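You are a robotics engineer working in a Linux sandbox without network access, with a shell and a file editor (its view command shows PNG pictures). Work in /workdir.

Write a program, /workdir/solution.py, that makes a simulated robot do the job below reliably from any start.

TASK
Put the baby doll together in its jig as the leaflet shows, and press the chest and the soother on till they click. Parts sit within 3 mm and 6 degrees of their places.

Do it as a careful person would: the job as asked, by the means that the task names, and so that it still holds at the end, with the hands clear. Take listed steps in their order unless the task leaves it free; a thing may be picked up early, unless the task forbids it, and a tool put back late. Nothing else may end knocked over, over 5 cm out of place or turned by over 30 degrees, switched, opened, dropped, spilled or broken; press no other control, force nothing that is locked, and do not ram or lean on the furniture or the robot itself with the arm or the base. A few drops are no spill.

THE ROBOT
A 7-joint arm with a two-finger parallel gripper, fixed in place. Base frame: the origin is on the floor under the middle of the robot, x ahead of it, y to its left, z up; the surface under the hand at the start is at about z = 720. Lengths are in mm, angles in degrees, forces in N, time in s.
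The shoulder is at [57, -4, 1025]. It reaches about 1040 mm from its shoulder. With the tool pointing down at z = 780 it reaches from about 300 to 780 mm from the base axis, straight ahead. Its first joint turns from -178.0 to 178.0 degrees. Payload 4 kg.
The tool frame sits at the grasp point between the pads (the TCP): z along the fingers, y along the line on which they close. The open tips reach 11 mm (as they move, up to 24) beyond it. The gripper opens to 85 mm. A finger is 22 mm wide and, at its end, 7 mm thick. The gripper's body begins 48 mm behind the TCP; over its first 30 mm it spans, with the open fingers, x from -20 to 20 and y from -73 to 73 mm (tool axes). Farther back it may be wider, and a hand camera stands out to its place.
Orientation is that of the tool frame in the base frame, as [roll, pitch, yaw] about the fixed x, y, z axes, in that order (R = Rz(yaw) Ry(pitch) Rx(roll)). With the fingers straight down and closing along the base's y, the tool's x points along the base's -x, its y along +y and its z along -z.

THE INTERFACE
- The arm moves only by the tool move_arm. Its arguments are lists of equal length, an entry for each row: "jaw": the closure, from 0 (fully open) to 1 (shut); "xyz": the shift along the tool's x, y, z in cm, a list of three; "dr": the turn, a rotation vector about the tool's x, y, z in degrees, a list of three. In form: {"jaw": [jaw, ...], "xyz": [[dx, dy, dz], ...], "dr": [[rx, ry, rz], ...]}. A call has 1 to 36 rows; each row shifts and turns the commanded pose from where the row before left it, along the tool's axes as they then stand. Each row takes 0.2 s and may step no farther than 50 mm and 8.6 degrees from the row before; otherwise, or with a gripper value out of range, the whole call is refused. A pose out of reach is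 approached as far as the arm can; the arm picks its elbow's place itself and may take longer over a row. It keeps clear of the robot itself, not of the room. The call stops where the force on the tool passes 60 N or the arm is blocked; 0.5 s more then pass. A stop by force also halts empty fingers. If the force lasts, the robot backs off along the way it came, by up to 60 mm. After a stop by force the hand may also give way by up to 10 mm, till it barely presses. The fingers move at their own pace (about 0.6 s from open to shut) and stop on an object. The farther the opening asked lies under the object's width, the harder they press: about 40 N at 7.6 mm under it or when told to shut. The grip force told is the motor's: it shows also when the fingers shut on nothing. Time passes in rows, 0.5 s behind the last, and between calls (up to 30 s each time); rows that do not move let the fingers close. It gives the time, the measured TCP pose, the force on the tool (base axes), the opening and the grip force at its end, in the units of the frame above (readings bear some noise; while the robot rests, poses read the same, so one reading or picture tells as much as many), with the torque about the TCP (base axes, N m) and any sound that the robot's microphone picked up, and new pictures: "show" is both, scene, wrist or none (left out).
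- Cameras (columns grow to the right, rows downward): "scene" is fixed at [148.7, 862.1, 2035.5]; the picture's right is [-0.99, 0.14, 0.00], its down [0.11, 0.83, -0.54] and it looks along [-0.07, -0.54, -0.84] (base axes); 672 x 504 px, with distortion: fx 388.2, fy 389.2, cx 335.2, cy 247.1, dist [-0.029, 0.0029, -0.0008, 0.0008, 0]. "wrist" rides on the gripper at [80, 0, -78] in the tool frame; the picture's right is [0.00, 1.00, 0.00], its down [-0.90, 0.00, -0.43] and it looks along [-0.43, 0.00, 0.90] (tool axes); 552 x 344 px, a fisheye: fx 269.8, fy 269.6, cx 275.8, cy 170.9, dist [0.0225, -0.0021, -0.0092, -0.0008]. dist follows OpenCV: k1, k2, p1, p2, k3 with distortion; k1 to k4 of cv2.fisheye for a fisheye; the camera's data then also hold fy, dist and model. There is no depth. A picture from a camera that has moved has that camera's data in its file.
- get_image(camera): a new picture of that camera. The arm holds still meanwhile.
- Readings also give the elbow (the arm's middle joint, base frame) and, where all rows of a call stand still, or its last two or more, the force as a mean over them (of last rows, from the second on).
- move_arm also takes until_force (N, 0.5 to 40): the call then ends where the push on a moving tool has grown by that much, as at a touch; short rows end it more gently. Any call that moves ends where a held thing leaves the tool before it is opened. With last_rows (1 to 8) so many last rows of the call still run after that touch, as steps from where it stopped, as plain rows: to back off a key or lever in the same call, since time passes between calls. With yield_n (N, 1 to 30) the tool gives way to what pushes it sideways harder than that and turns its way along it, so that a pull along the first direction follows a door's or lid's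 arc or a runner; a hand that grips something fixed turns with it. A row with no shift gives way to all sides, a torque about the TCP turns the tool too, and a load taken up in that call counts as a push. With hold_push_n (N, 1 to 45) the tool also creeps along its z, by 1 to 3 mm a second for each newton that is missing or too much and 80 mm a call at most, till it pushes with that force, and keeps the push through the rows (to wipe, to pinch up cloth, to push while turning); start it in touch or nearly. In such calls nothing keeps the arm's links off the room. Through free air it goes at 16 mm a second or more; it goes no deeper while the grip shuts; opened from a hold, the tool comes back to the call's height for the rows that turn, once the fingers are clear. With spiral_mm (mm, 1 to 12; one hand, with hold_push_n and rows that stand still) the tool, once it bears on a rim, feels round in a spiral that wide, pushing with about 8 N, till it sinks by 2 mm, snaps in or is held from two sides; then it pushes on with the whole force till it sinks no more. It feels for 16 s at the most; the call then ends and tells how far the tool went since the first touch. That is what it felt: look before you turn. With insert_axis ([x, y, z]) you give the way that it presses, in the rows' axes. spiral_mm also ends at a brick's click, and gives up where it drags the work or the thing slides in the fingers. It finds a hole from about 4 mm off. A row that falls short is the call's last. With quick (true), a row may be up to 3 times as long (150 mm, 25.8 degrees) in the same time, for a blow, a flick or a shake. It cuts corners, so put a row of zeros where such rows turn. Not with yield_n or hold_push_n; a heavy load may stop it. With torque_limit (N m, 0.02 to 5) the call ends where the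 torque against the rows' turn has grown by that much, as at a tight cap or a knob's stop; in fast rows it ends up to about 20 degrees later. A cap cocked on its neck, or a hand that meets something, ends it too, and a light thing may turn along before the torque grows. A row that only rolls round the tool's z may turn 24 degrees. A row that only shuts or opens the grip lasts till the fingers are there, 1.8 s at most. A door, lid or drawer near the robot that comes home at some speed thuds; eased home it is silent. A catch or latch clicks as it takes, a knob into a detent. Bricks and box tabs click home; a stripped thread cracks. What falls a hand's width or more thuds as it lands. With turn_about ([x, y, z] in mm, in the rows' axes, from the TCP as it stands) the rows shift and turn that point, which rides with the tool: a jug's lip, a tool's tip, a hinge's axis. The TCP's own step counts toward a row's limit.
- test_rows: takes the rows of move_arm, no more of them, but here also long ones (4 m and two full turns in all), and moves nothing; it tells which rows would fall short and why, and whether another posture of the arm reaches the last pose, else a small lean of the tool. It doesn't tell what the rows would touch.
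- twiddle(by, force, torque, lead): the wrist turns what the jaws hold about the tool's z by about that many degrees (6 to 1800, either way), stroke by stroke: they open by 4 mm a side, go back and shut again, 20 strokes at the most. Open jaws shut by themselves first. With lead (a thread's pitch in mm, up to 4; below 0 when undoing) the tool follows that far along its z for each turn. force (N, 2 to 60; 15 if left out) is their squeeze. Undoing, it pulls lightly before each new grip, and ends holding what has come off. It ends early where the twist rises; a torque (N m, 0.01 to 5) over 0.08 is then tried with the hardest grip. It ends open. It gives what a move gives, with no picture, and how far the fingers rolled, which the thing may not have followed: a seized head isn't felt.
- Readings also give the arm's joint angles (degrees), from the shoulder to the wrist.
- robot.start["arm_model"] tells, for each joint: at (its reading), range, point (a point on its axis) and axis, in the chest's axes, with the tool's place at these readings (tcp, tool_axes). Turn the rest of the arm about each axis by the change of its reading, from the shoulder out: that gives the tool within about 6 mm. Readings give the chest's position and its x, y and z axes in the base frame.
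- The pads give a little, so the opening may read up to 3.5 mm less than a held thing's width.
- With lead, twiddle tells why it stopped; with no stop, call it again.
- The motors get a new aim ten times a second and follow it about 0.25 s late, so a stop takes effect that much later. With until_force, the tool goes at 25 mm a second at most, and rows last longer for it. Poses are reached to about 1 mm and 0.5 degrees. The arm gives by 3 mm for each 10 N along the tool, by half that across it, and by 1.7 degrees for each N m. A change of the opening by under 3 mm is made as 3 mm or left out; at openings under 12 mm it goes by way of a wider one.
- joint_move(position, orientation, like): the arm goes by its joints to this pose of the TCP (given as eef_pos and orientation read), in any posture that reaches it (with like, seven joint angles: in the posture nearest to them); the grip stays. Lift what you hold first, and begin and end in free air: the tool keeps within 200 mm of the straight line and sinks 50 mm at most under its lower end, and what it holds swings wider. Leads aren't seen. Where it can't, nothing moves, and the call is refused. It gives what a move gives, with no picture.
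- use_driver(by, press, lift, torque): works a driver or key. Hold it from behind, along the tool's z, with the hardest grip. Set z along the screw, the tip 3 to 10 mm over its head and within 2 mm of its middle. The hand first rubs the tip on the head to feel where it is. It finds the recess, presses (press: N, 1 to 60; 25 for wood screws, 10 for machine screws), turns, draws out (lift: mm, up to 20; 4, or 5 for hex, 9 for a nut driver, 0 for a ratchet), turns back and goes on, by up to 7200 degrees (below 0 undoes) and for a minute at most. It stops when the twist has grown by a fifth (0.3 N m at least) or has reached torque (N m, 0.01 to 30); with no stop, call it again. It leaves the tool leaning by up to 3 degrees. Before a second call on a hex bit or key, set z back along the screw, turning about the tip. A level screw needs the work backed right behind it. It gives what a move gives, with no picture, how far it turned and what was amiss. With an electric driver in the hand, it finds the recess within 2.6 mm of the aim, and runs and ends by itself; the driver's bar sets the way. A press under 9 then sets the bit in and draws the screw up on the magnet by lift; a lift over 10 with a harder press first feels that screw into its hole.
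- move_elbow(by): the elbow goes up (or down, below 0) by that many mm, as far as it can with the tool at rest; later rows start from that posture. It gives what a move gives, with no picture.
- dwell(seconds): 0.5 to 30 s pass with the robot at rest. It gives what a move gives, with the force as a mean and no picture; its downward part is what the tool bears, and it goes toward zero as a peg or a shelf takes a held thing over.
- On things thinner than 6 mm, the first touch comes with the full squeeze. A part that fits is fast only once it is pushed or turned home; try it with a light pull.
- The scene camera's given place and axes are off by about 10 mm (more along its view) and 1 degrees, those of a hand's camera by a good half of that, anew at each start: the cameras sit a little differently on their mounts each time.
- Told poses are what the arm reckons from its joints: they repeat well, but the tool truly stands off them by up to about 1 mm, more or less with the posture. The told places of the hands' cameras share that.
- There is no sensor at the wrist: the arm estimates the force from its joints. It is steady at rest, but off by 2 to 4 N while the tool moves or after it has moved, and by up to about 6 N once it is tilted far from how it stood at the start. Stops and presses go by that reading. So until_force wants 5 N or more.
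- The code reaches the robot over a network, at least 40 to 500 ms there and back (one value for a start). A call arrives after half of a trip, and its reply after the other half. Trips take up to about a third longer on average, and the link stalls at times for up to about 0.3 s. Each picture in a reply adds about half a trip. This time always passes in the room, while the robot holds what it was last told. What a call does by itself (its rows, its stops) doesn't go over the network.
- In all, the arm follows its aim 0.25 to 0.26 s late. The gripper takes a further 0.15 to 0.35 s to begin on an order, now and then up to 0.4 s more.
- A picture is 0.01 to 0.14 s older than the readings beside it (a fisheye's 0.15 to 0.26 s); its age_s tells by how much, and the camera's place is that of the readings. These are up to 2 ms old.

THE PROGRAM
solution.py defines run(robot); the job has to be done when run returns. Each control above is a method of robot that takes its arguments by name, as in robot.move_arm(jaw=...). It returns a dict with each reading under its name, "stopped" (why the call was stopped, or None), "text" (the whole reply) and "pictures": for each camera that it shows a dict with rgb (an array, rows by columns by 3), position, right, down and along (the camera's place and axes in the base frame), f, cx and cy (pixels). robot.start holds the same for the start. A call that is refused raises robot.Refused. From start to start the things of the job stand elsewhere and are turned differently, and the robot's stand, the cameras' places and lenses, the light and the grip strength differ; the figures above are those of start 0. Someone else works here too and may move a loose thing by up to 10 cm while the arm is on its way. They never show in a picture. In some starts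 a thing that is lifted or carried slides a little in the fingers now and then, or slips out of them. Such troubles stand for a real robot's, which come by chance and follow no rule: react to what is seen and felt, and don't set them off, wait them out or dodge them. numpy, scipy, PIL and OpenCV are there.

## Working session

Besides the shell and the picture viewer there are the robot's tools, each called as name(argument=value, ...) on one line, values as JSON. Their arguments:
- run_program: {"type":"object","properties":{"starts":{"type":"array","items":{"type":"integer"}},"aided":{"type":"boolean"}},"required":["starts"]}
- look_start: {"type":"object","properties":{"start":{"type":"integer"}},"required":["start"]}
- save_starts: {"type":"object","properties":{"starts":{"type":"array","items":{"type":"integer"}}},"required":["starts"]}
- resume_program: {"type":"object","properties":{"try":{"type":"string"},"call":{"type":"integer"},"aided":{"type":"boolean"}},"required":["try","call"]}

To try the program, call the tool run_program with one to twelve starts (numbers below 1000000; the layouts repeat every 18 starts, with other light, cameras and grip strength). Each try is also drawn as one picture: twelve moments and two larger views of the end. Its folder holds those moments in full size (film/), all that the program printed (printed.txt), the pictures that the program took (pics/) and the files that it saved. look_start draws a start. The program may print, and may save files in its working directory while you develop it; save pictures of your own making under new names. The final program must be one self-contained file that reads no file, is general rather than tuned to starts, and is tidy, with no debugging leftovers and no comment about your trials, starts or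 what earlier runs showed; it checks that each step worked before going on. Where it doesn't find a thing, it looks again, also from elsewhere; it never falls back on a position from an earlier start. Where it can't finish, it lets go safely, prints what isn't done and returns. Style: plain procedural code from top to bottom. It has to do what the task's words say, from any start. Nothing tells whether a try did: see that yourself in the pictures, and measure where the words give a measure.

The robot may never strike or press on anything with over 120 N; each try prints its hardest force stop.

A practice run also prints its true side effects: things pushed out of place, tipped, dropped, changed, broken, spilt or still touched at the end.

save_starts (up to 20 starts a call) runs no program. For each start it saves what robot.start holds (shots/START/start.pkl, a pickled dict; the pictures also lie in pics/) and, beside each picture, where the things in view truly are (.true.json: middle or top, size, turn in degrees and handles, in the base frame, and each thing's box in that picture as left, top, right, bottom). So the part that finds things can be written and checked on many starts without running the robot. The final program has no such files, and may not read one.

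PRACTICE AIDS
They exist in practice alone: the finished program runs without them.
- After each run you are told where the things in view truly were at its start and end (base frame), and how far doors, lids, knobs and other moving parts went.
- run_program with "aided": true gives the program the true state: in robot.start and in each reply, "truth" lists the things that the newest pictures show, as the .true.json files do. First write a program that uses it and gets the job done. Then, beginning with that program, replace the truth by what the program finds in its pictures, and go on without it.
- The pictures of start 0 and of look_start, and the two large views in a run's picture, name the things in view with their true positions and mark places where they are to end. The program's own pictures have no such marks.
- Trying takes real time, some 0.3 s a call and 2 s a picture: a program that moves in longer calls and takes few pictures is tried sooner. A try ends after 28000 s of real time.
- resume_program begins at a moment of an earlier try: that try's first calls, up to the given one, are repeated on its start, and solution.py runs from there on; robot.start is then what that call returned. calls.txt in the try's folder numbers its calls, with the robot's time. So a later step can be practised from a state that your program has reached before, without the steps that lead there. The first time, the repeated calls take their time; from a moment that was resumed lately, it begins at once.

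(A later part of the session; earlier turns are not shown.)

```bash
cd /workdir && wc -l src/*.py && cat dev/build.sh && cat src/1_shapes.py
```

```text
  265 src/1_shapes.py
  298 src/2_vision.py
  239 src/3_motion.py
  101 src/4_space.py
  126 src/5_looking.py
  240 src/6_finding.py
  215 src/7_planning.py
  212 src/8_handling.py
  146 src/9_run.py
 1842 total
#!/bin/bash
# usage: build.sh [extra dev files...]
cd /workdir; cat src/*.py > dev/sol.py; cat src/*.py "$@" > solution.py; python3 -m py_compile solution.py && wc -l solution.py
"""Put the baby doll together in its jig, in the order of the leaflet.

The parts and the jig are described as sets of convex, coloured pieces. Their
outlines are fitted to the edges in the wrist camera's pictures, on the table,
in the fingers and in the doll. Lengths are in mm, angles in degrees.

The jig's frame lies on the table under the middle pad: x runs to the doll's
feet, y to its left, z up. Each part's frame is parallel to it once in place.
"""
import re
from functools import lru_cache
from itertools import product
from types import SimpleNamespace

import cv2
import numpy as np
from scipy.spatial import ConvexHull, cKDTree
from scipy.spatial.transform import Rotation

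world = SimpleNamespace()


# ---------------------------------------------------------------- geometry

X_AXIS, Y_AXIS, Z_AXIS = np.eye(3)


def unit(v):
    v = np.asarray(v, float)
    return v / np.maximum(np.linalg.norm(v, axis=-1, keepdims=True), 1e-9)


def wrap(angle):
    return (angle + 180) % 360 - 180


def frame(position=(0, 0, 0), turn=(0, 0, 0)):
    """A 4 x 4 pose from a position and a rotation vector."""
    pose = np.eye(4)
    pose[:3, :3] = cv2.Rodrigues(np.radians(np.asarray(turn, float)))[0]
    pose[:3, 3] = position
    return pose


def inverse(pose):
    back = np.eye(4)
    back[:3, :3] = pose[:3, :3].T
    back[:3, 3] = -pose[:3, 3] @ pose[:3, :3]
    return back


def apply(pose, points):
    return np.asarray(points, float) @ pose[:3, :3].T + pose[:3, 3]


def turn_of(pose):
    return Rotation.from_matrix(pose[:3, :3]).as_rotvec(degrees=True)


def shifted(pose, step):
    return frame(step) @ pose


def raised(pose, height):
    return shifted(pose, (0, 0, height))


def turned(pose, turn, pivot):
    return frame(pivot, turn) @ frame(-np.asarray(pivot)) @ pose


def turn_between(a, b):
    """The shortest turn that takes the direction a to the direction b."""
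    axis = np.cross(a, b)
    return unit(axis) * np.degrees(np.arctan2(np.linalg.norm(axis), np.dot(a, b)))


def angle_between(a, b):
    return float(np.degrees(np.arccos(np.clip(np.dot(a, b), -1, 1))))


# ------------------------------------------------------------------ shapes

def box(x0, x1, y0, y1, z0, z1):
    return np.array(list(product((x0, x1), (y0, y1), (z0, z1))), float)


def ball(centre, radii, count=200):
    k = np.arange(count) + 0.5
    z, angle = 1 - 2 * k / count, k * np.pi * (3 - 5 ** 0.5)
    ring = np.sqrt(1 - z * z)
    return np.add(centre, np.c_[ring * np.cos(angle), ring * np.sin(angle), z] * radii)


def lathe(origin, axis, *profile):
    """Circles round an axis, each given as (distance along it, radius)."""
    axis = unit(axis)
    u = unit(np.cross(axis, (0.3, 0.5, 0.8)))
    angle = np.linspace(0, 2 * np.pi, 32, endpoint=False)
    circle = np.outer(np.cos(angle), u) + np.outer(np.sin(angle), np.cross(axis, u))
    return np.vstack([origin + axis * along + circle * radius for along, radius in profile])


def corner(*profile):
    """A rounded corner of the doll's trunk, given as (height, radius) pairs."""
    angle = np.radians(np.linspace(0, 90, 7))
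    return np.vstack([np.c_[27.8 + r * np.cos(angle), 18.8 + r * np.sin(angle), np.full(7, z)]
                      for z, r in profile])


def left_and_right(points):
    return [points, points * (1, -1, 1)]


def all_corners(points):
    return left_and_right(points) + left_and_right(points * (-1, 1, 1))


def piece(colour, *clouds):
    """The convex hull of point clouds, with the planes that bound it."""
    points = np.vstack(clouds)
    hull = ConvexHull(points)
    points = points[hull.vertices]
    planes = np.unique(hull.equations.round(4), axis=0)
    if len(planes) > 120:
        normals = np.vstack([ball((0, 0, 0), 1, 110), np.eye(3), -np.eye(3)])
        planes = np.c_[normals, -(points @ normals.T).max(0)]
    low, high = points.min(0), points.max(0)
    return SimpleNamespace(colour=colour, points=points, planes=planes, low=low, high=high, centre=(low + high) / 2,
                           radius=np.linalg.norm(points - (low + high) / 2, axis=1).max())


def pieces(colour, clouds):
    return [piece(colour, cloud) for cloud in clouds]


def peg(height, axis, colour):
    origin = np.array((0, 0, height))
    return [piece(colour, lathe(origin, axis, (0, 6.3), (2, 6.3))),
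            piece(colour, lathe(origin, axis, (2, 4), (13, 4)))]


def jig_shape():
    return ([piece("wood", box(-111.3, 127.1, -85.2, 85.2, 0, 4.6)),
             piece("pad", box(-29.8, 29.8, -21.9, 21.9, 4.6, 11.9)),
             piece("pad", box(-91.7, -51.9, -15.9, 15.9, 4.6, 6.2))]
            + pieces("pad", left_and_right(box(-65.6, -8.2, 35.2, 77.6, 4.6, 18.5)))
            + pieces("pad", left_and_right(box(46.1, 121.5, 3.1, 41.8, 4.6, 15.5)))
            + pieces("fence", left_and_right(box(-1, 22, 30, 33, 4.6, 17)))
            + pieces("fence", [box(39, 42, -20, 20, 4.6, 17), box(-42, -39, -20, 20, 4.6, 17)])
            + pieces("clamp", [box(-132, -111, -12, 12, 0, 7), box(127, 148, -12, 12, 0, 7)]))


def back_shape():
    walls = [box(-27.8, 27.8, 25.5, 28.8, 4, 11.5), box(-17.3, 27.8, 25.5, 28.8, 11.5, 19.7),
             box(-28.5, -26.2, 25.5, 28.8, 11.5, 19.7), box(-37.8, -34.5, 4.5, 18.8, 11.5, 19.7),
             box(-8.5, 3, 22.2, 24.5, 3, 24), box(-33.1, -30.9, 9.2, 16.7, 3, 24)]
    ends = [box(-37.8, -34.5, -18.8, 18.8, 4, 11.5), box(34.5, 37.8, -18.8, 18.8, 4, 11.5),
            box(34.5, 37.8, -9.5, 9.5, 11.5, 19.7), box(31.4, 33.6, -5, 5, 3, 24)]
    rings = [lathe(np.array((x, y, 0)), Z_AXIS, (10.3, r), (10.6, r))
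             for x, y, r in ((-12.2, 0, 15.5), (15.2, 11.3, 10.5), (15.2, -11.3, 10.5))]
    return ([piece("green", *all_corners(corner((0.5, 6), (1.7, 8.8), (4.5, 10))))]
            + pieces("green", all_corners(corner((4, 10), (19, 10), (19.7, 9.4), (19.7, 6.7))))
            + pieces("green", [w for wall in walls for w in left_and_right(wall)] + ends)
            + pieces("ring", rings))


def chest_shape():
    lid = corner((0, 9.9), (11.6, 9.9), (13.4, 9.3), (14.8, 7.3), (15.6, 3.8))
    collar = lathe(np.zeros(3), Z_AXIS, (15.5, 1), (15.8, 1)) * (9.3, 10.2, 1) + (-26.2, 10, 0)
    buttons = [lathe(np.array((x, 0, 0)), Z_AXIS, (15.5, 2.8), (16.5, 2.8)) for x in (-9.1, 4.9, 18.8)]
    return [piece("green", *all_corners(lid))] + pieces("cream", left_and_right(collar) + buttons)


def right_leg_shape():
    hip, cuff = np.array((20.8, -0.1, 12)), np.array((39.9, -9, 10.5))
    knee = ball((49.2, -13, 10), 10.1)
    return peg(12, X_AXIS, "green") + [
        piece("green", ball(hip, 12.2), lathe(cuff, cuff - hip, (0, 11.05))),
        piece("skin", knee, lathe(cuff, cuff - hip, (0, 10.8))),
        piece("skin", knee, ball((77.7, -8.8, 7.3), 7.1)),
        piece("cream", ball((77.2, -9, 7.7), 7.9), ball((80.3, -10.1, 23.4), 7.3))]


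def right_arm_shape():
    return peg(9, -Y_AXIS, "green") + [
        piece("green", ball((0, -17.8, 9), 9.2), ball((0.9, -30.3, 8.7), 9.1)),
        piece("skin", ball((2, -39.4, 8), 8.2), ball((-31.4, -46, 5.6), 5.2)),
        piece("skin", ball((-32.4, -44.3, 7.3), (6.4, 7, 7.1)), ball((-29.9, -39, 8.6), 4.2),
              ball((-36, -40.4, 10.4), 2.8), ball((-36.3, -48.4, 10.7), 2.5))]


def head_shape():
    skull = np.vstack([ball((-44.2, 0, 26.7), (29.5, 26.4, 28.6), 700),
                       ball((-43.5, 0, 35.3), (25, 22.5, 20.7), 400),
                       ball((-29, 0, 33.5), (18.7, 20.8, 20.5), 400)])
    skull[:, 2] = np.maximum(skull[:, 2], 0)
    neck = lathe(np.array((0, 0, 21.3)), -X_AXIS, (8.5, 9.2), (18, 10.8))
    bumps = (left_and_right(ball((-29.3, 9.7, 42), 10.6))
             + left_and_right(ball((-37.5, 26.5, 25.7), (6.8, 2.5, 4.4), 100))
             + [ball((-35.7, 0, 55.3), 3.2, 60)])
    lips = lathe(np.array((-25.5, 0, 0)), Z_AXIS, (54, 5), (54.9, 5), (55.5, 4.2))
    return peg(21.3, -X_AXIS, "skin") + pieces("skin", [skull, neck] + bumps) + [piece("lips", lips)]


def upright(colour, *profile):
    return piece(colour, lathe(np.zeros(3), Z_AXIS, *profile))


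def mirrored(shape):
    return [piece(p.colour, p.points * (1, -1, 1)) for p in shape]


SHAPES = {
    "jig": jig_shape(),
    "back": back_shape(),
    "weight": [upright("steel", (25, 8), (26, 7)), upright("mirror", (0, 7), (1, 8), (25, 8))],
    "drum": [upright("red", (0, 12), (1, 12.9), (25, 12.9), (26, 12))],
    "right leg": right_leg_shape(),
    "left leg": mirrored(right_leg_shape()),
    "right arm": right_arm_shape(),
    "left arm": mirrored(right_arm_shape()),
    "head": head_shape(),
    "chest": chest_shape(),
    "soother": [upright("pink", (0.2, 2.1), (4, 2.2)), upright("pink", (3.9, 5), (5.1, 6.9), (6.5, 7)),
                upright("pink", (6, 6), (15, 5.8), (16, 5))],
}
POINTS = {kind: np.vstack([p.points for p in shape]) for kind, shape in SHAPES.items()}
MIDDLE = {kind: (points.min(0) + points.max(0)) / 2 for kind, points in POINTS.items()}
RADIUS = {kind: np.linalg.norm(points - MIDDLE[kind], axis=1).max() for kind, points in POINTS.items()}
ROUND = ("weight", "drum", "soother")


def body(kind, pose):
    return SimpleNamespace(kind=kind, shape=SHAPES[kind], pose=pose, known=False, level=False, placed=False)


def middle(thing):
    return apply(thing.pose, MIDDLE[thing.kind])


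def tilt_of(pose):
    return angle_between(pose[:3, 2], Z_AXIS)


def tip_reach(width):
    """How far the finger tips reach beyond the TCP at an opening."""
    return np.sqrt(57.5 ** 2 - (width / 2 - 5.5) ** 2) - 33.3


@lru_cache(maxsize=None)
def hand_shape(width):
    """The gripper and its camera in the tool's frame."""
    y, z = width / 2, tip_reach(width)
    finger = [box(-11, 11, y, y + 7.5, z - 37.5, z),
              np.vstack([box(-8.5, 8.5, y + 6, y + 13, z - 8, z - 7),
                         box(-13.5, 13.5, y + 6, y + 26, z - 39, z - 38)]),
              np.vstack([box(-19.5, 19.5, y + 2, y + 38, z - 46, z - 38), box(-19.5, 19.5, 8, 73, -79, -62)])]
    housing = [box(-20, 20, -42, 42, -79, -48), lathe(np.zeros(3), -Z_AXIS, (78, 42), (260, 48)),
               box(40, 103, -25, 25, -120, -84)]
    return pieces("hand", [c for cloud in finger for c in left_and_right(cloud)] + housing)


# The fully open finger pads as they look from the camera.
OPEN_PADS = pieces("hand", left_and_right(box(-10.9, 8.5, 42.6, 49, -26, 11.7)))
```

```bash
cd /workdir && cat src/2_vision.py src/3_motion.py
```

```text
# ---------------------------------------------------------------- pictures

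# Hues as log(red / green), log(blue / green) and their spread, with the table's blue as reference.
HUES = {"table": (-0.235, 0.235, 0.09), "green": (-0.36, -0.05, 0.14), "skin": (0.18, -0.11, 0.11),
        "wood": (0.26, -0.27, 0.12), "pad": (0.0, -0.01, 0.08), "cream": (0.0, -0.01, 0.09),
        "steel": (0.0, 0.0, 0.13), "red": (0.85, -0.1, 0.3), "pink": (0.42, 0.16, 0.18), "lips": (0.48, 0.0, 0.17)}
PALETTE = ("table", "wood", "fence", "pad", "clamp", "green", "ring", "skin", "cream", "lips", "red", "pink",
           "mirror", "steel", "hand")
UNFITTED = ("fence", "clamp", "hand")


def hue_of(rgb):
    log = np.log(np.maximum(rgb, 0) + 6)
    return log[..., 0] - log[..., 1], log[..., 2] - log[..., 1]


def likeness(hue, colour):
    a, b, spread = HUES[colour]
    return 1 / (1 + (((hue[0] - a) ** 2 + (hue[1] - b) ** 2) / (1.5 * spread ** 2)) ** 2)


def white_balance(rgb):
    """Gains for the channels that give the table, the bluest large surface, its reference hue."""
    hues = np.stack(hue_of(cv2.blur(rgb, (4, 4))[::4, ::4].astype(float)), -1).reshape(-1, 2)
    blueness = hues[:, 1] - hues[:, 0]
    centre = np.median(hues[blueness > np.percentile(blueness, 75)], axis=0)
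    for _ in range(4):
        centre = np.median(hues[np.argsort(np.linalg.norm(hues - centre, axis=1))[:len(hues) // 4]], axis=0)
    red, blue = np.exp(HUES["table"][:2] - centre)
    return np.float32((red, 1, blue))


def tool_of(reply):
    pose = frame(reply["eef_pos"])
    pose[:3, :3] = Rotation.from_euler("xyz", reply["orientation"], degrees=True).as_matrix()
    return pose


def keep_picture(reply):
    picture = SimpleNamespace(image=reply["pictures"]["wrist"]["rgb"] * world.gains,
                              tool=tool_of(reply), width=reply["width"], mapped=False, hand=None)
    world.pictures = world.pictures[-59:] + [picture]
    return picture


def told_mount(reply):
    """The wrist camera's pose on the tool, as the robot tells it."""
    data = reply["pictures"]["wrist"]
    camera = frame(data["position"])
    camera[:3, :3] = Rotation.from_matrix(np.c_[data["right"], data["down"], data["along"]]).as_matrix()
    return inverse(tool_of(reply)) @ camera


def camera_of(picture):
    return picture.tool @ world.mount


def hand_in(picture):
    return SimpleNamespace(kind="hand", shape=hand_shape(round(picture.width))[:-2], pose=picture.tool)


def pixels(rays):
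    """Where rays, given in the camera's axes, fall in the fisheye picture."""
    lens = world.lens
    side = np.hypot(rays[..., 0], rays[..., 1]) + 1e-9
    angle = np.arctan2(side, rays[..., 2])
    scale = angle * np.polyval([*lens["dist"][::-1], 1], np.minimum(angle, 1.3) ** 2) / side
    return np.stack([lens["f"] * rays[..., 0] * scale + lens["cx"],
                     lens["fy"] * rays[..., 1] * scale + lens["cy"]], -1).astype(np.float32)


def ray_of(picture, pixel):
    lens = world.lens
    flat = (np.asarray(pixel) - (lens["cx"], lens["cy"])) / (lens["f"], lens["fy"])
    angle = bent = np.linalg.norm(flat)
    for _ in range(8):
        angle = bent / np.polyval([*lens["dist"][::-1], 1], angle ** 2)
    return camera_of(picture)[:3, :3] @ np.r_[unit(flat) * np.sin(angle), np.cos(angle)]


def project(picture, points):
    return pixels(apply(inverse(camera_of(picture)), points))


def in_view(uv, border=6):
    height, width = world.lens["rgb"].shape[:2]
    u, v = uv[..., 0], uv[..., 1]
    return ((u > border) & (u < width - border) & (v > border) & (v < height - border)
            & (np.hypot(u - width / 2, v - height / 2) < 0.52 * width - border))


def sample(image, uv, method=cv2.INTER_LINEAR):
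    """Read an image at pixel positions that are laid out in any array."""
    flat = uv.reshape(-1, 2)
    table = np.resize(flat, (len(flat) // 1000 + 1, 1000, 2))
    values = cv2.remap(image, table, None, method)
    return values.reshape(-1, *image.shape[2:])[:len(flat)].reshape(*uv.shape[:-1], *image.shape[2:])


# ----------------------------------------------------- fitting of outlines

def depths(part, eye, rays):
    """How far rays from the eye go until they enter a piece; infinite where they miss it."""
    result = np.full(len(rays), np.inf)
    offset = part.centre - eye
    near = offset @ offset - (rays @ offset) ** 2 < part.radius ** 2
    if near.any():
        slope = rays[near] @ part.planes[:, :3].T
        t = -(part.planes[:, :3] @ eye + part.planes[:, 3]) / np.where(slope == 0, 1e-9, slope)
        enter, leave = np.where(slope < 0, t, -np.inf).max(1), np.where(slope >= 0, t, np.inf).min(1)
        result[near] = np.where((enter < leave) & (enter > 0), enter, np.inf)
    return result


def rim(part, eye, spacing):
    """Points on a piece's outline as seen from the eye, with their outward normals."""
    offsets = part.points - eye
    ahead = unit(part.centre - eye)
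    u = unit(np.cross(ahead, (0.3, 0.5, 0.8)))
    flat = np.c_[offsets @ u, offsets @ np.cross(ahead, u)] / np.maximum(offsets @ ahead, 1)[:, None]
    first = cv2.convexHull(flat.astype(np.float32), returnPoints=False)[:, 0]
    second = np.roll(first, -1)
    ends = np.r_[0, np.cumsum(np.linalg.norm(flat[second] - flat[first], axis=1))] * world.lens["f"]
    along = np.arange(spacing / 2, min(ends[-1], 4000), spacing)
    k = np.searchsorted(ends, along) - 1
    a, b = offsets[first[k]], offsets[second[k]]
    share = ((along - ends[k]) / (ends[k + 1] - ends[k]))[:, None]
    normals = unit(np.cross(a, b))
    return eye + a + (b - a) * share, -normals * np.sign(normals @ ahead)[:, None]


def outline(thing, picture, others, spacing):
    """The visible outline of a body: points, normals and the colour inside."""
    camera = camera_of(picture)
    eye = camera[:3, 3]
    own_eye = apply(inverse(thing.pose), eye)
    seen = [p for p in thing.shape if p.colour not in UNFITTED]
    rims = [rim(p, own_eye, spacing) for p in seen]
    owner = np.concatenate([np.full(len(r[0]), id(p)) for p, r in zip(seen, rims)])
    colours = np.concatenate([np.full(len(r[0]), p.colour, "U8") for p, r in zip(seen, rims)])
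    points = apply(thing.pose, np.vstack([r[0] for r in rims]))
    normals = np.vstack([r[1] for r in rims]) @ thing.pose[:3, :3].T
    distance = np.linalg.norm(points - eye, axis=1)
    rays = (points - eye) / distance[:, None]
    keep = in_view(pixels(rays @ camera[:3, :3]))
    for other in [thing, hand_in(picture)] + [o for o in others if o is not thing]:
        local_eye = apply(inverse(other.pose), eye)
        for margin in (0.3, 2.5) if other is thing else (-1, 2.5):
            k = np.flatnonzero(keep)
            local = (rays[k] + normals[k] * margin / world.lens["f"]) @ other.pose[:3, :3]
            for part in other.shape:
                depth = depths(part, local_eye, local)
                hit = np.flatnonzero(np.isfinite(depth))
                j = k[hit]
                hidden = (depth[hit] < distance[j] - 0.3) | (colours[j] == part.colour)
                keep[j[hidden & ((owner[j] != id(part)) | (other is not thing))]] = False
    return points[keep], normals[keep], colours[keep]


def profiles(picture, points, normals, steps):
    """The picture's colours across an outline, at steps given in pixels."""
    camera = camera_of(picture)
    rays = unit(points - camera[:3, 3])[:, None] + normals[:, None] * steps[:, None] / world.lens["f"]
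    return sample(picture.image, pixels(rays @ camera[:3, :3]), cv2.INTER_CUBIC)


def boundary(profile, colours, inner, outer):
    """How much the colours at inner and outer steps look like a piece's boundary, from 0 to 1."""
    result = np.zeros(profile[:, inner, 0].shape)
    for colour in set(colours):
        rows = profile[colours == colour]
        if colour == "mirror":
            value = 0.5
        elif colour == "ring":
            value = np.clip(4 * (rows[:, inner, 1] / (rows[:, outer, 1] + 5) - 1), 0, 1)
        else:
            like = likeness(hue_of(rows), colour)
            value = like[:, inner] * (1 - (0.6 if colour == "steel" else 0.9) * like[:, outer])
        result[colours == colour] = value
    return result


def find_edges(picture, points, normals, colours, span):
    """For each outline point, how many pixels further out the picture has its edge (NaN: nowhere)."""
    if not len(points):
        return np.zeros(0)
    steps = np.arange(-span - 3, span + 3.1, 0.5)
    profile = profiles(picture, points, normals, steps)
    change = profile[:, 2:] - profile[:, :-2]
    grey = change.mean(-1, keepdims=True)
    slope = cv2.blur(np.sqrt(grey[..., 0] ** 2 + 4 * ((change - grey) ** 2).mean(-1)), (3, 1))
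    before, peak, after = slope[:, 3:-5], slope[:, 4:-4], slope[:, 5:-3]
    gate = boundary(profile, colours, slice(2, -8), slice(9, -1))
    gate[(peak < before) | (peak <= after) | (peak < 4) | (gate < 0.2)] = 0
    steps = steps[5:-5]
    best = np.arange(len(points)), (np.minimum(peak, 25) * gate / (1 + (steps / span) ** 2)).argmax(1)
    bend = np.minimum(before[best] - 2 * peak[best] + after[best], -1e-6)
    return np.where(gate[best] > 0, steps[best[1]] + 0.25 * (before[best] - after[best]) / bend, np.nan)


def robust_step(rates, gaps, span, stiffness, drift):
    """The change of parameters that closes the gaps, against a spring that is stretched by drift."""
    found = np.isfinite(gaps)
    rates, gaps = rates[found], gaps[found]
    step = np.zeros(len(drift))
    for scale in (span, span / 2, span / 4, span / 5, span / 5):
        weighted = rates.T / (1 + ((gaps - rates @ step) / scale) ** 2)
        step = np.linalg.solve(weighted @ rates + stiffness, weighted @ gaps - stiffness @ drift)
    return step


def edge_rates(points, normals, eye, pivot):
    """Pixels by which outline points move per mm of shift and per degree of turn about the pivot."""
    scale = world.lens["f"] / np.linalg.norm(points - eye, axis=1)[:, None]
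    return np.c_[normals, np.radians(np.cross(points - pivot, normals))] * scale


def fit(thing, pictures, slack, others=(), spans=(7, 4, 2.5, 2), axes=np.eye(3), spacing=2.0):
    """Move a body onto its edges in the pictures; gives the share of its outline that matches.

    slack tells how far it is likely to be off: three shifts and three turns along the given axes.
    """
    basis = np.kron(np.eye(2), axes)
    stiffness = basis @ np.diag(1 / np.square(slack)) @ basis.T
    drift = np.zeros(6)
    for span in spans:
        pivot, rates, gaps = middle(thing), [], []
        for picture in pictures:
            points, normals, colours = outline(thing, picture, others, spacing)
            gaps.append(find_edges(picture, points, normals, colours, span))
            rates.append(edge_rates(points, normals, camera_of(picture)[:3, 3], pivot))
        rates, gaps = np.vstack(rates), np.concatenate(gaps)
        step = robust_step(rates, gaps, span, stiffness, drift)
        thing.pose = shifted(turned(thing.pose, step[3:], pivot), step[:3])
        drift += step
    return np.sum(abs(gaps - rates @ step) < 1.0) / max(len(gaps), 12)


def finger_edges(picture):
    """Outline points on the inner sides and the ends of the fully open finger pads."""
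    rims = [rim(pad, world.mount[:3, 3], 2.0) for pad in OPEN_PADS]
    points, normals = (np.vstack(arrays) for arrays in zip(*rims))
    keep = (points[:, 2] > -14) & (abs(points[:, 1]) < np.where(points[:, 2] > 11.5, 48, 43)) & (picture.width > 84)
    return apply(picture.tool, points[keep]), normals[keep] @ picture.tool[:3, :3].T, np.full(keep.sum(), "steel")


def calibrate(pictures, spans):
    """Fit the jig's pose and the camera's true seat on the tool to the edges of jig and fingers."""
    stiffness = np.diag(1 / np.square([50, 50, 20, 0.002, 0.002, 20, 6, 6, 6, 1, 1, 1]))
    drift = np.zeros(12)
    for span in spans:
        pivot, rates, gaps = middle(world.jig), [], []
        for picture in pictures:
            eye, to_tool = camera_of(picture)[:3, 3], np.kron(np.eye(2), picture.tool[:3, :3])
            for on_jig, (points, normals, colours) in enumerate((finger_edges(picture),
                                                                 outline(world.jig, picture, everything(), 4.0))):
                gaps.append(find_edges(picture, points, normals, colours, span if on_jig else 2 * span))
                rates.append(np.c_[on_jig * edge_rates(points, normals, eye, pivot),
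                                   -edge_rates(points, normals, eye, eye) @ to_tool])
        rates, gaps = np.vstack(rates), np.concatenate(gaps)
        step = robust_step(rates, gaps, span, stiffness, drift)
        world.jig.pose = shifted(turned(world.jig.pose, step[3:6], pivot), step[:3])
        world.mount = shifted(turned(world.mount, step[9:], world.mount[:3, 3]), step[6:9])
        drift += step
    return np.sum(abs(gaps - rates @ step) < 1.0) / max(len(gaps), 100)


def stencil(picture, things, margin=0):
    """For each pixel the colour's index in PALETTE of the body that it shows; 0 where there is none."""
    camera = camera_of(picture)
    drawn = []
    for thing in things:
        eye = apply(inverse(thing.pose), camera[:3, 3])
        for part in thing.shape:
            points = apply(thing.pose, rim(part, eye, 4.0)[0])
            if len(points) > 2:
                drawn.append((points[:, 2].max(), PALETTE.index(part.colour), project(picture, points)))
    mask = np.zeros(picture.image.shape[:2], np.uint8)
    for _, index, uv in sorted(drawn, key=lambda d: d[0]):
        cv2.fillPoly(mask, [np.round(uv * 8).astype(np.int32)], index, shift=3)
    return cv2.dilate(mask, np.ones((2 * margin + 1,) * 2, np.uint8))


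def hidden_by_hand(picture):
    if picture.hand is None:
        picture.hand = stencil(picture, [hand_in(picture)], 4) > 0
    return picture.hand


def shares(picture):
    """For each colour, how likely each pixel is to show it."""
    hue = hue_of(cv2.GaussianBlur(picture.image, (0, 0), 0.7))
    likes = {colour: likeness(hue, colour) for colour in ("table", "green", "skin", "wood", "pad", "red", "pink")}
    total = sum(like ** 2 for like in likes.values()) + 0.03
    share = {colour: np.float32(like ** 2 / total) for colour, like in likes.items()}
    return {**share, **{colour: np.float32(likeness(hue, colour)) for colour in ("steel", "lips")}}


# --------------------------------------------------------------- the arm

TOOL_DOWN = frame(turn=(180, 0, 0))
TRAVEL_HEIGHT, TRAVEL_RADIUS = 135, 710


def tool_pose(position, heading, lean=0.0):
    """The tool with its camera towards the heading; a positive lean lifts the camera's side."""
    return frame(position, (0, 0, heading)) @ TOOL_DOWN @ frame(turn=(0, lean, 0))


def heading_and_tilt(pose):
    tilt = turn_between(-Z_AXIS, pose[:3, 2])
    side = frame(turn=-tilt)[:3, :3] @ pose[:3, 0]
    return np.degrees(np.arctan2(side[1], side[0])), tilt


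def azimuth(point):
    x, y = (point - world.arm.points[0])[:2]
    return np.degrees(np.arctan2(y, x))


def read_arm(reply):
    model = reply["arm_model"]
    chest = frame(reply["chest position"])
    chest[:3, :3] = np.transpose(reply["chest axes"])
    tool = frame(model["tcp"])
    tool[:3, :3] = np.transpose(model["tool_axes"])
    points, tool = apply(chest, model["point"]), chest @ tool
    links = np.linalg.norm(points[3] - points[1]) + np.linalg.norm(points[5] - points[3])
    return SimpleNamespace(home=np.array(model["at"]), limits=np.array(model["range"]), points=points,
                           axes=unit(model["axis"]) @ chest[:3, :3].T, tool=tool, links=links,
                           wrist=apply(inverse(tool), points[5]))


def forward(joints):
    """The tool's pose at these joint angles, and the arm's Jacobian."""
    arm = world.arm
    turn, shift, axes, points = np.eye(3), np.zeros(3), np.zeros((7, 3)), np.zeros((7, 3))
    for k, angle in enumerate(np.radians(joints - arm.home)):
        axes[k], points[k] = turn @ arm.axes[k], turn @ arm.points[k] + shift
        turn = turn @ cv2.Rodrigues(arm.axes[k] * angle)[0]
        shift = points[k] - turn @ arm.points[k]
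    pose = frame(shift)
    pose[:3, :3] = turn
    pose = pose @ arm.tool
    return pose, np.vstack([np.cross(axes, pose[:3, 3] - points).T / 300, axes.T])


def within_reach(pose, share=0.985):
    return np.linalg.norm(apply(pose, world.arm.wrist) - world.arm.points[1]) < share * world.arm.links


def follow(joints, path, room=5.0):
    """The joint angles after the tool has gone along a path; None if it nears a limit or a singularity."""
    for goal in path:
        if joints is None or not within_reach(goal, 0.99):
            return None
        before = joints
        for _ in range(2):
            pose, jacobian = forward(joints)
            error = np.r_[(goal - pose)[:3, 3] / 300, cv2.Rodrigues(goal[:3, :3] @ pose[:3, :3].T)[0][:, 0]]
            solved = np.linalg.solve(jacobian @ jacobian.T + 1e-5 * np.eye(6), error)
            joints = joints + np.degrees(jacobian.T @ solved)
        low, high = world.arm.limits.T
        if min((joints - low).min(), (high - joints).min()) < room or abs(joints - before).max() > 25:
            return None
    return joints


def line(start, end, laps=0, step=30.0, turn_from=0.0):
    """Poses on the straight way. laps adds full turns; the turn begins after the share turn_from."""
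    (first, first_tilt), (last, last_tilt) = heading_and_tilt(start), heading_and_tilt(end)
    swing, way = wrap(last - first) + 360 * laps, (end - start)[:3, 3]
    turning = abs(swing) / (1 - turn_from) + np.linalg.norm(last_tilt - first_tilt)
    count = int(max(np.linalg.norm(way) / step, turning / 7.5)) + 1
    return [frame(start[:3, 3] + way * s, first_tilt + (last_tilt - first_tilt) * s)
            @ tool_pose((0, 0, 0), first + swing * max(s - turn_from, 0) / (1 - turn_from))
            for s in np.arange(1, count + 1) / count]


def laps_between(joints, start, end):
    """The ways round that the last joint may allow, the shorter first."""
    swing = wrap(heading_and_tilt(end)[0] - heading_and_tilt(start)[0])
    final = joints[6] + swing - wrap(azimuth(end[:3, 3]) - azimuth(start[:3, 3]))
    return [laps for laps in (0, -int(np.sign(swing))) if abs(final + 360 * laps) < 215]


def postures(pose):
    """Joint angles that hold the tool at the pose, with the elbow on top or swung to a side."""
    bearing = azimuth(pose[:3, 3])
    roll = wrap(heading_and_tilt(pose)[0] - bearing)
    for swivel in (0, 35, -35):
        seed = np.array((bearing + 0.6 * swivel, 48, swivel, 75, -0.8 * swivel, 58,
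                         np.clip(roll + 0.8 * swivel, -150, 150)))
        joints = follow(seed, line(forward(seed)[0], pose, step=45), room=7)
        if joints is not None:
            yield joints


def awkward(joints):
    """Whether the elbow has swung far to a side or the wrist has flipped."""
    return abs(joints[2]) > 75 or abs(joints[4]) > 100


def joints_now():
    return np.array(world.reply["joint angles"])


def tool_now():
    return tool_of(world.reply)


def table_height():
    return world.jig.pose[2, 3]


def send(path, width=None, rest=0, **options):
    """Run the tool through poses. Rows build on the commanded pose, which world.aim keeps track of."""
    if width is not None:
        world.jaw = float(np.clip(1 - width / 85, 0, 1))
    poses = [world.aim] + list(path)
    rows = [inverse(a) @ b for a, b in zip(poses, poses[1:])] + [np.eye(4)] * rest
    for first in range(0, len(rows), 36):
        batch = rows[first:first + 36]
        world.reply = world.robot.move_arm(jaw=[world.jaw] * len(batch),
                                           xyz=[(row[:3, 3] / 10).tolist() for row in batch],
                                           dr=[turn_of(row).tolist() for row in batch], **options)
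        world.clicked |= bool(re.search(r"heard:.*(snap|click)", world.reply["text"]))
        if world.reply["stopped"]:
            world.aim = tool_now()
            if "until_force" in options and "changed by as much" in world.reply["stopped"]:
                way = unit((poses[-1] - poses[0])[:3, 3])
                world.aim = shifted(poses[-1], way * (way @ (world.aim - poses[-1])[:3, 3]))
            return False
    world.aim = poses[-1]
    return True


def move(pose, step=30.0, **options):
    return send(line(world.aim, pose, step=step), **options)


def set_opening(width):
    send([], width, rest=4)


def trim_aim():
    """In free air the tool stands at its commanded pose, but for the joints' friction."""
    error = tool_now() @ inverse(world.aim)
    offset = (tool_now() - world.aim)[:3, 3]
    if np.linalg.norm(offset) > 1.8 or np.linalg.norm(turn_of(error)) > 0.6:
        world.aim = tool_now()
    else:
        world.aim = shifted(world.aim, 0.3 * offset)


def take_picture():
    """A picture with the arm at rest."""
    send([], rest=1, show="wrist")
    trim_aim()
    return keep_picture(world.reply)


def outward(point):
    return unit((point - world.arm.points[0]) * (1, 1, 0))


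def drawn_in(pose):
    """The pose, moved towards the robot as far as its reach requires."""
    for _ in range(60):
        if within_reach(pose, 0.98):
            break
        pose = shifted(pose, -5 * outward(pose[:3, 3]))
    return pose


def overhead(pose):
    """The pose at travel height and well within the arm's sweep."""
    beyond = np.linalg.norm((pose[:3, 3] - world.arm.points[0])[:2]) - TRAVEL_RADIUS
    pose = shifted(pose, -max(beyond, 0) * outward(pose[:3, 3]))
    return drawn_in(raised(pose, max(table_height() + TRAVEL_HEIGHT - pose[2, 3], 0)))


def way_to(start, joints, pose):
    """A path for the empty hand over everything on the table, and the joint angles at its end."""
    first, last = overhead(start), overhead(pose)
    for laps in laps_between(joints, first, last):
        path = line(start, first, step=40) + line(first, last, laps, step=45) + line(last, pose)
        end = follow(joints, path, room=3)
        if end is not None:
            return path, end
    return None, None


def ways_of_standing(pose):
    """Joint angles for a pose: those that the present posture leads to, then others."""
    joints = way_to(world.aim, joints_now(), pose)[1]
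    if joints is not None and not awkward(joints):
        yield joints
    yield from postures(pose)


def change_posture(pose, joints):
    """Take up another posture, high over the near side of the table, from which the pose is reached."""
    def station(tool):
        bearing = np.radians(azimuth(pose[:3, 3]))
        spot = world.arm.points[0] + 500 * np.array((np.cos(bearing), np.sin(bearing), 0))
        return tool_pose((*spot[:2], table_height() + 230), heading_and_tilt(tool)[0])

    move(overhead(world.aim), step=40)
    retreat = line(world.aim, station(world.aim), step=45)
    while retreat and follow(joints_now(), retreat, room=1) is None:
        retreat.pop()
    send(retreat)
    goal = station(pose)
    like = follow(joints, line(pose, overhead(pose)) + line(overhead(pose), goal), room=-20)
    like = next(postures(goal), joints) if like is None else like
    euler = Rotation.from_matrix(goal[:3, :3]).as_euler("xyz", degrees=True)
    try:
        world.reply = world.robot.joint_move(position=goal[:3, 3].tolist(), orientation=euler.tolist(),
                                             like=np.clip(like, *world.arm.limits.T).tolist())
    except world.robot.Refused:
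        return
    world.aim = tool_now()


def travel(pose, joints, width):
    """Take the empty hand to a pose, in about the posture given; tells whether it got there."""
    trim_aim()
    path, end = way_to(world.aim, joints_now(), pose)
    if path is None or abs(end - joints).max() > 15:
        change_posture(pose, joints)
        path, end = way_to(world.aim, joints_now(), pose)
    if path is None or not send(path, width):
        return False
    return np.linalg.norm((tool_now() - pose)[:3, 3]) < 8
```

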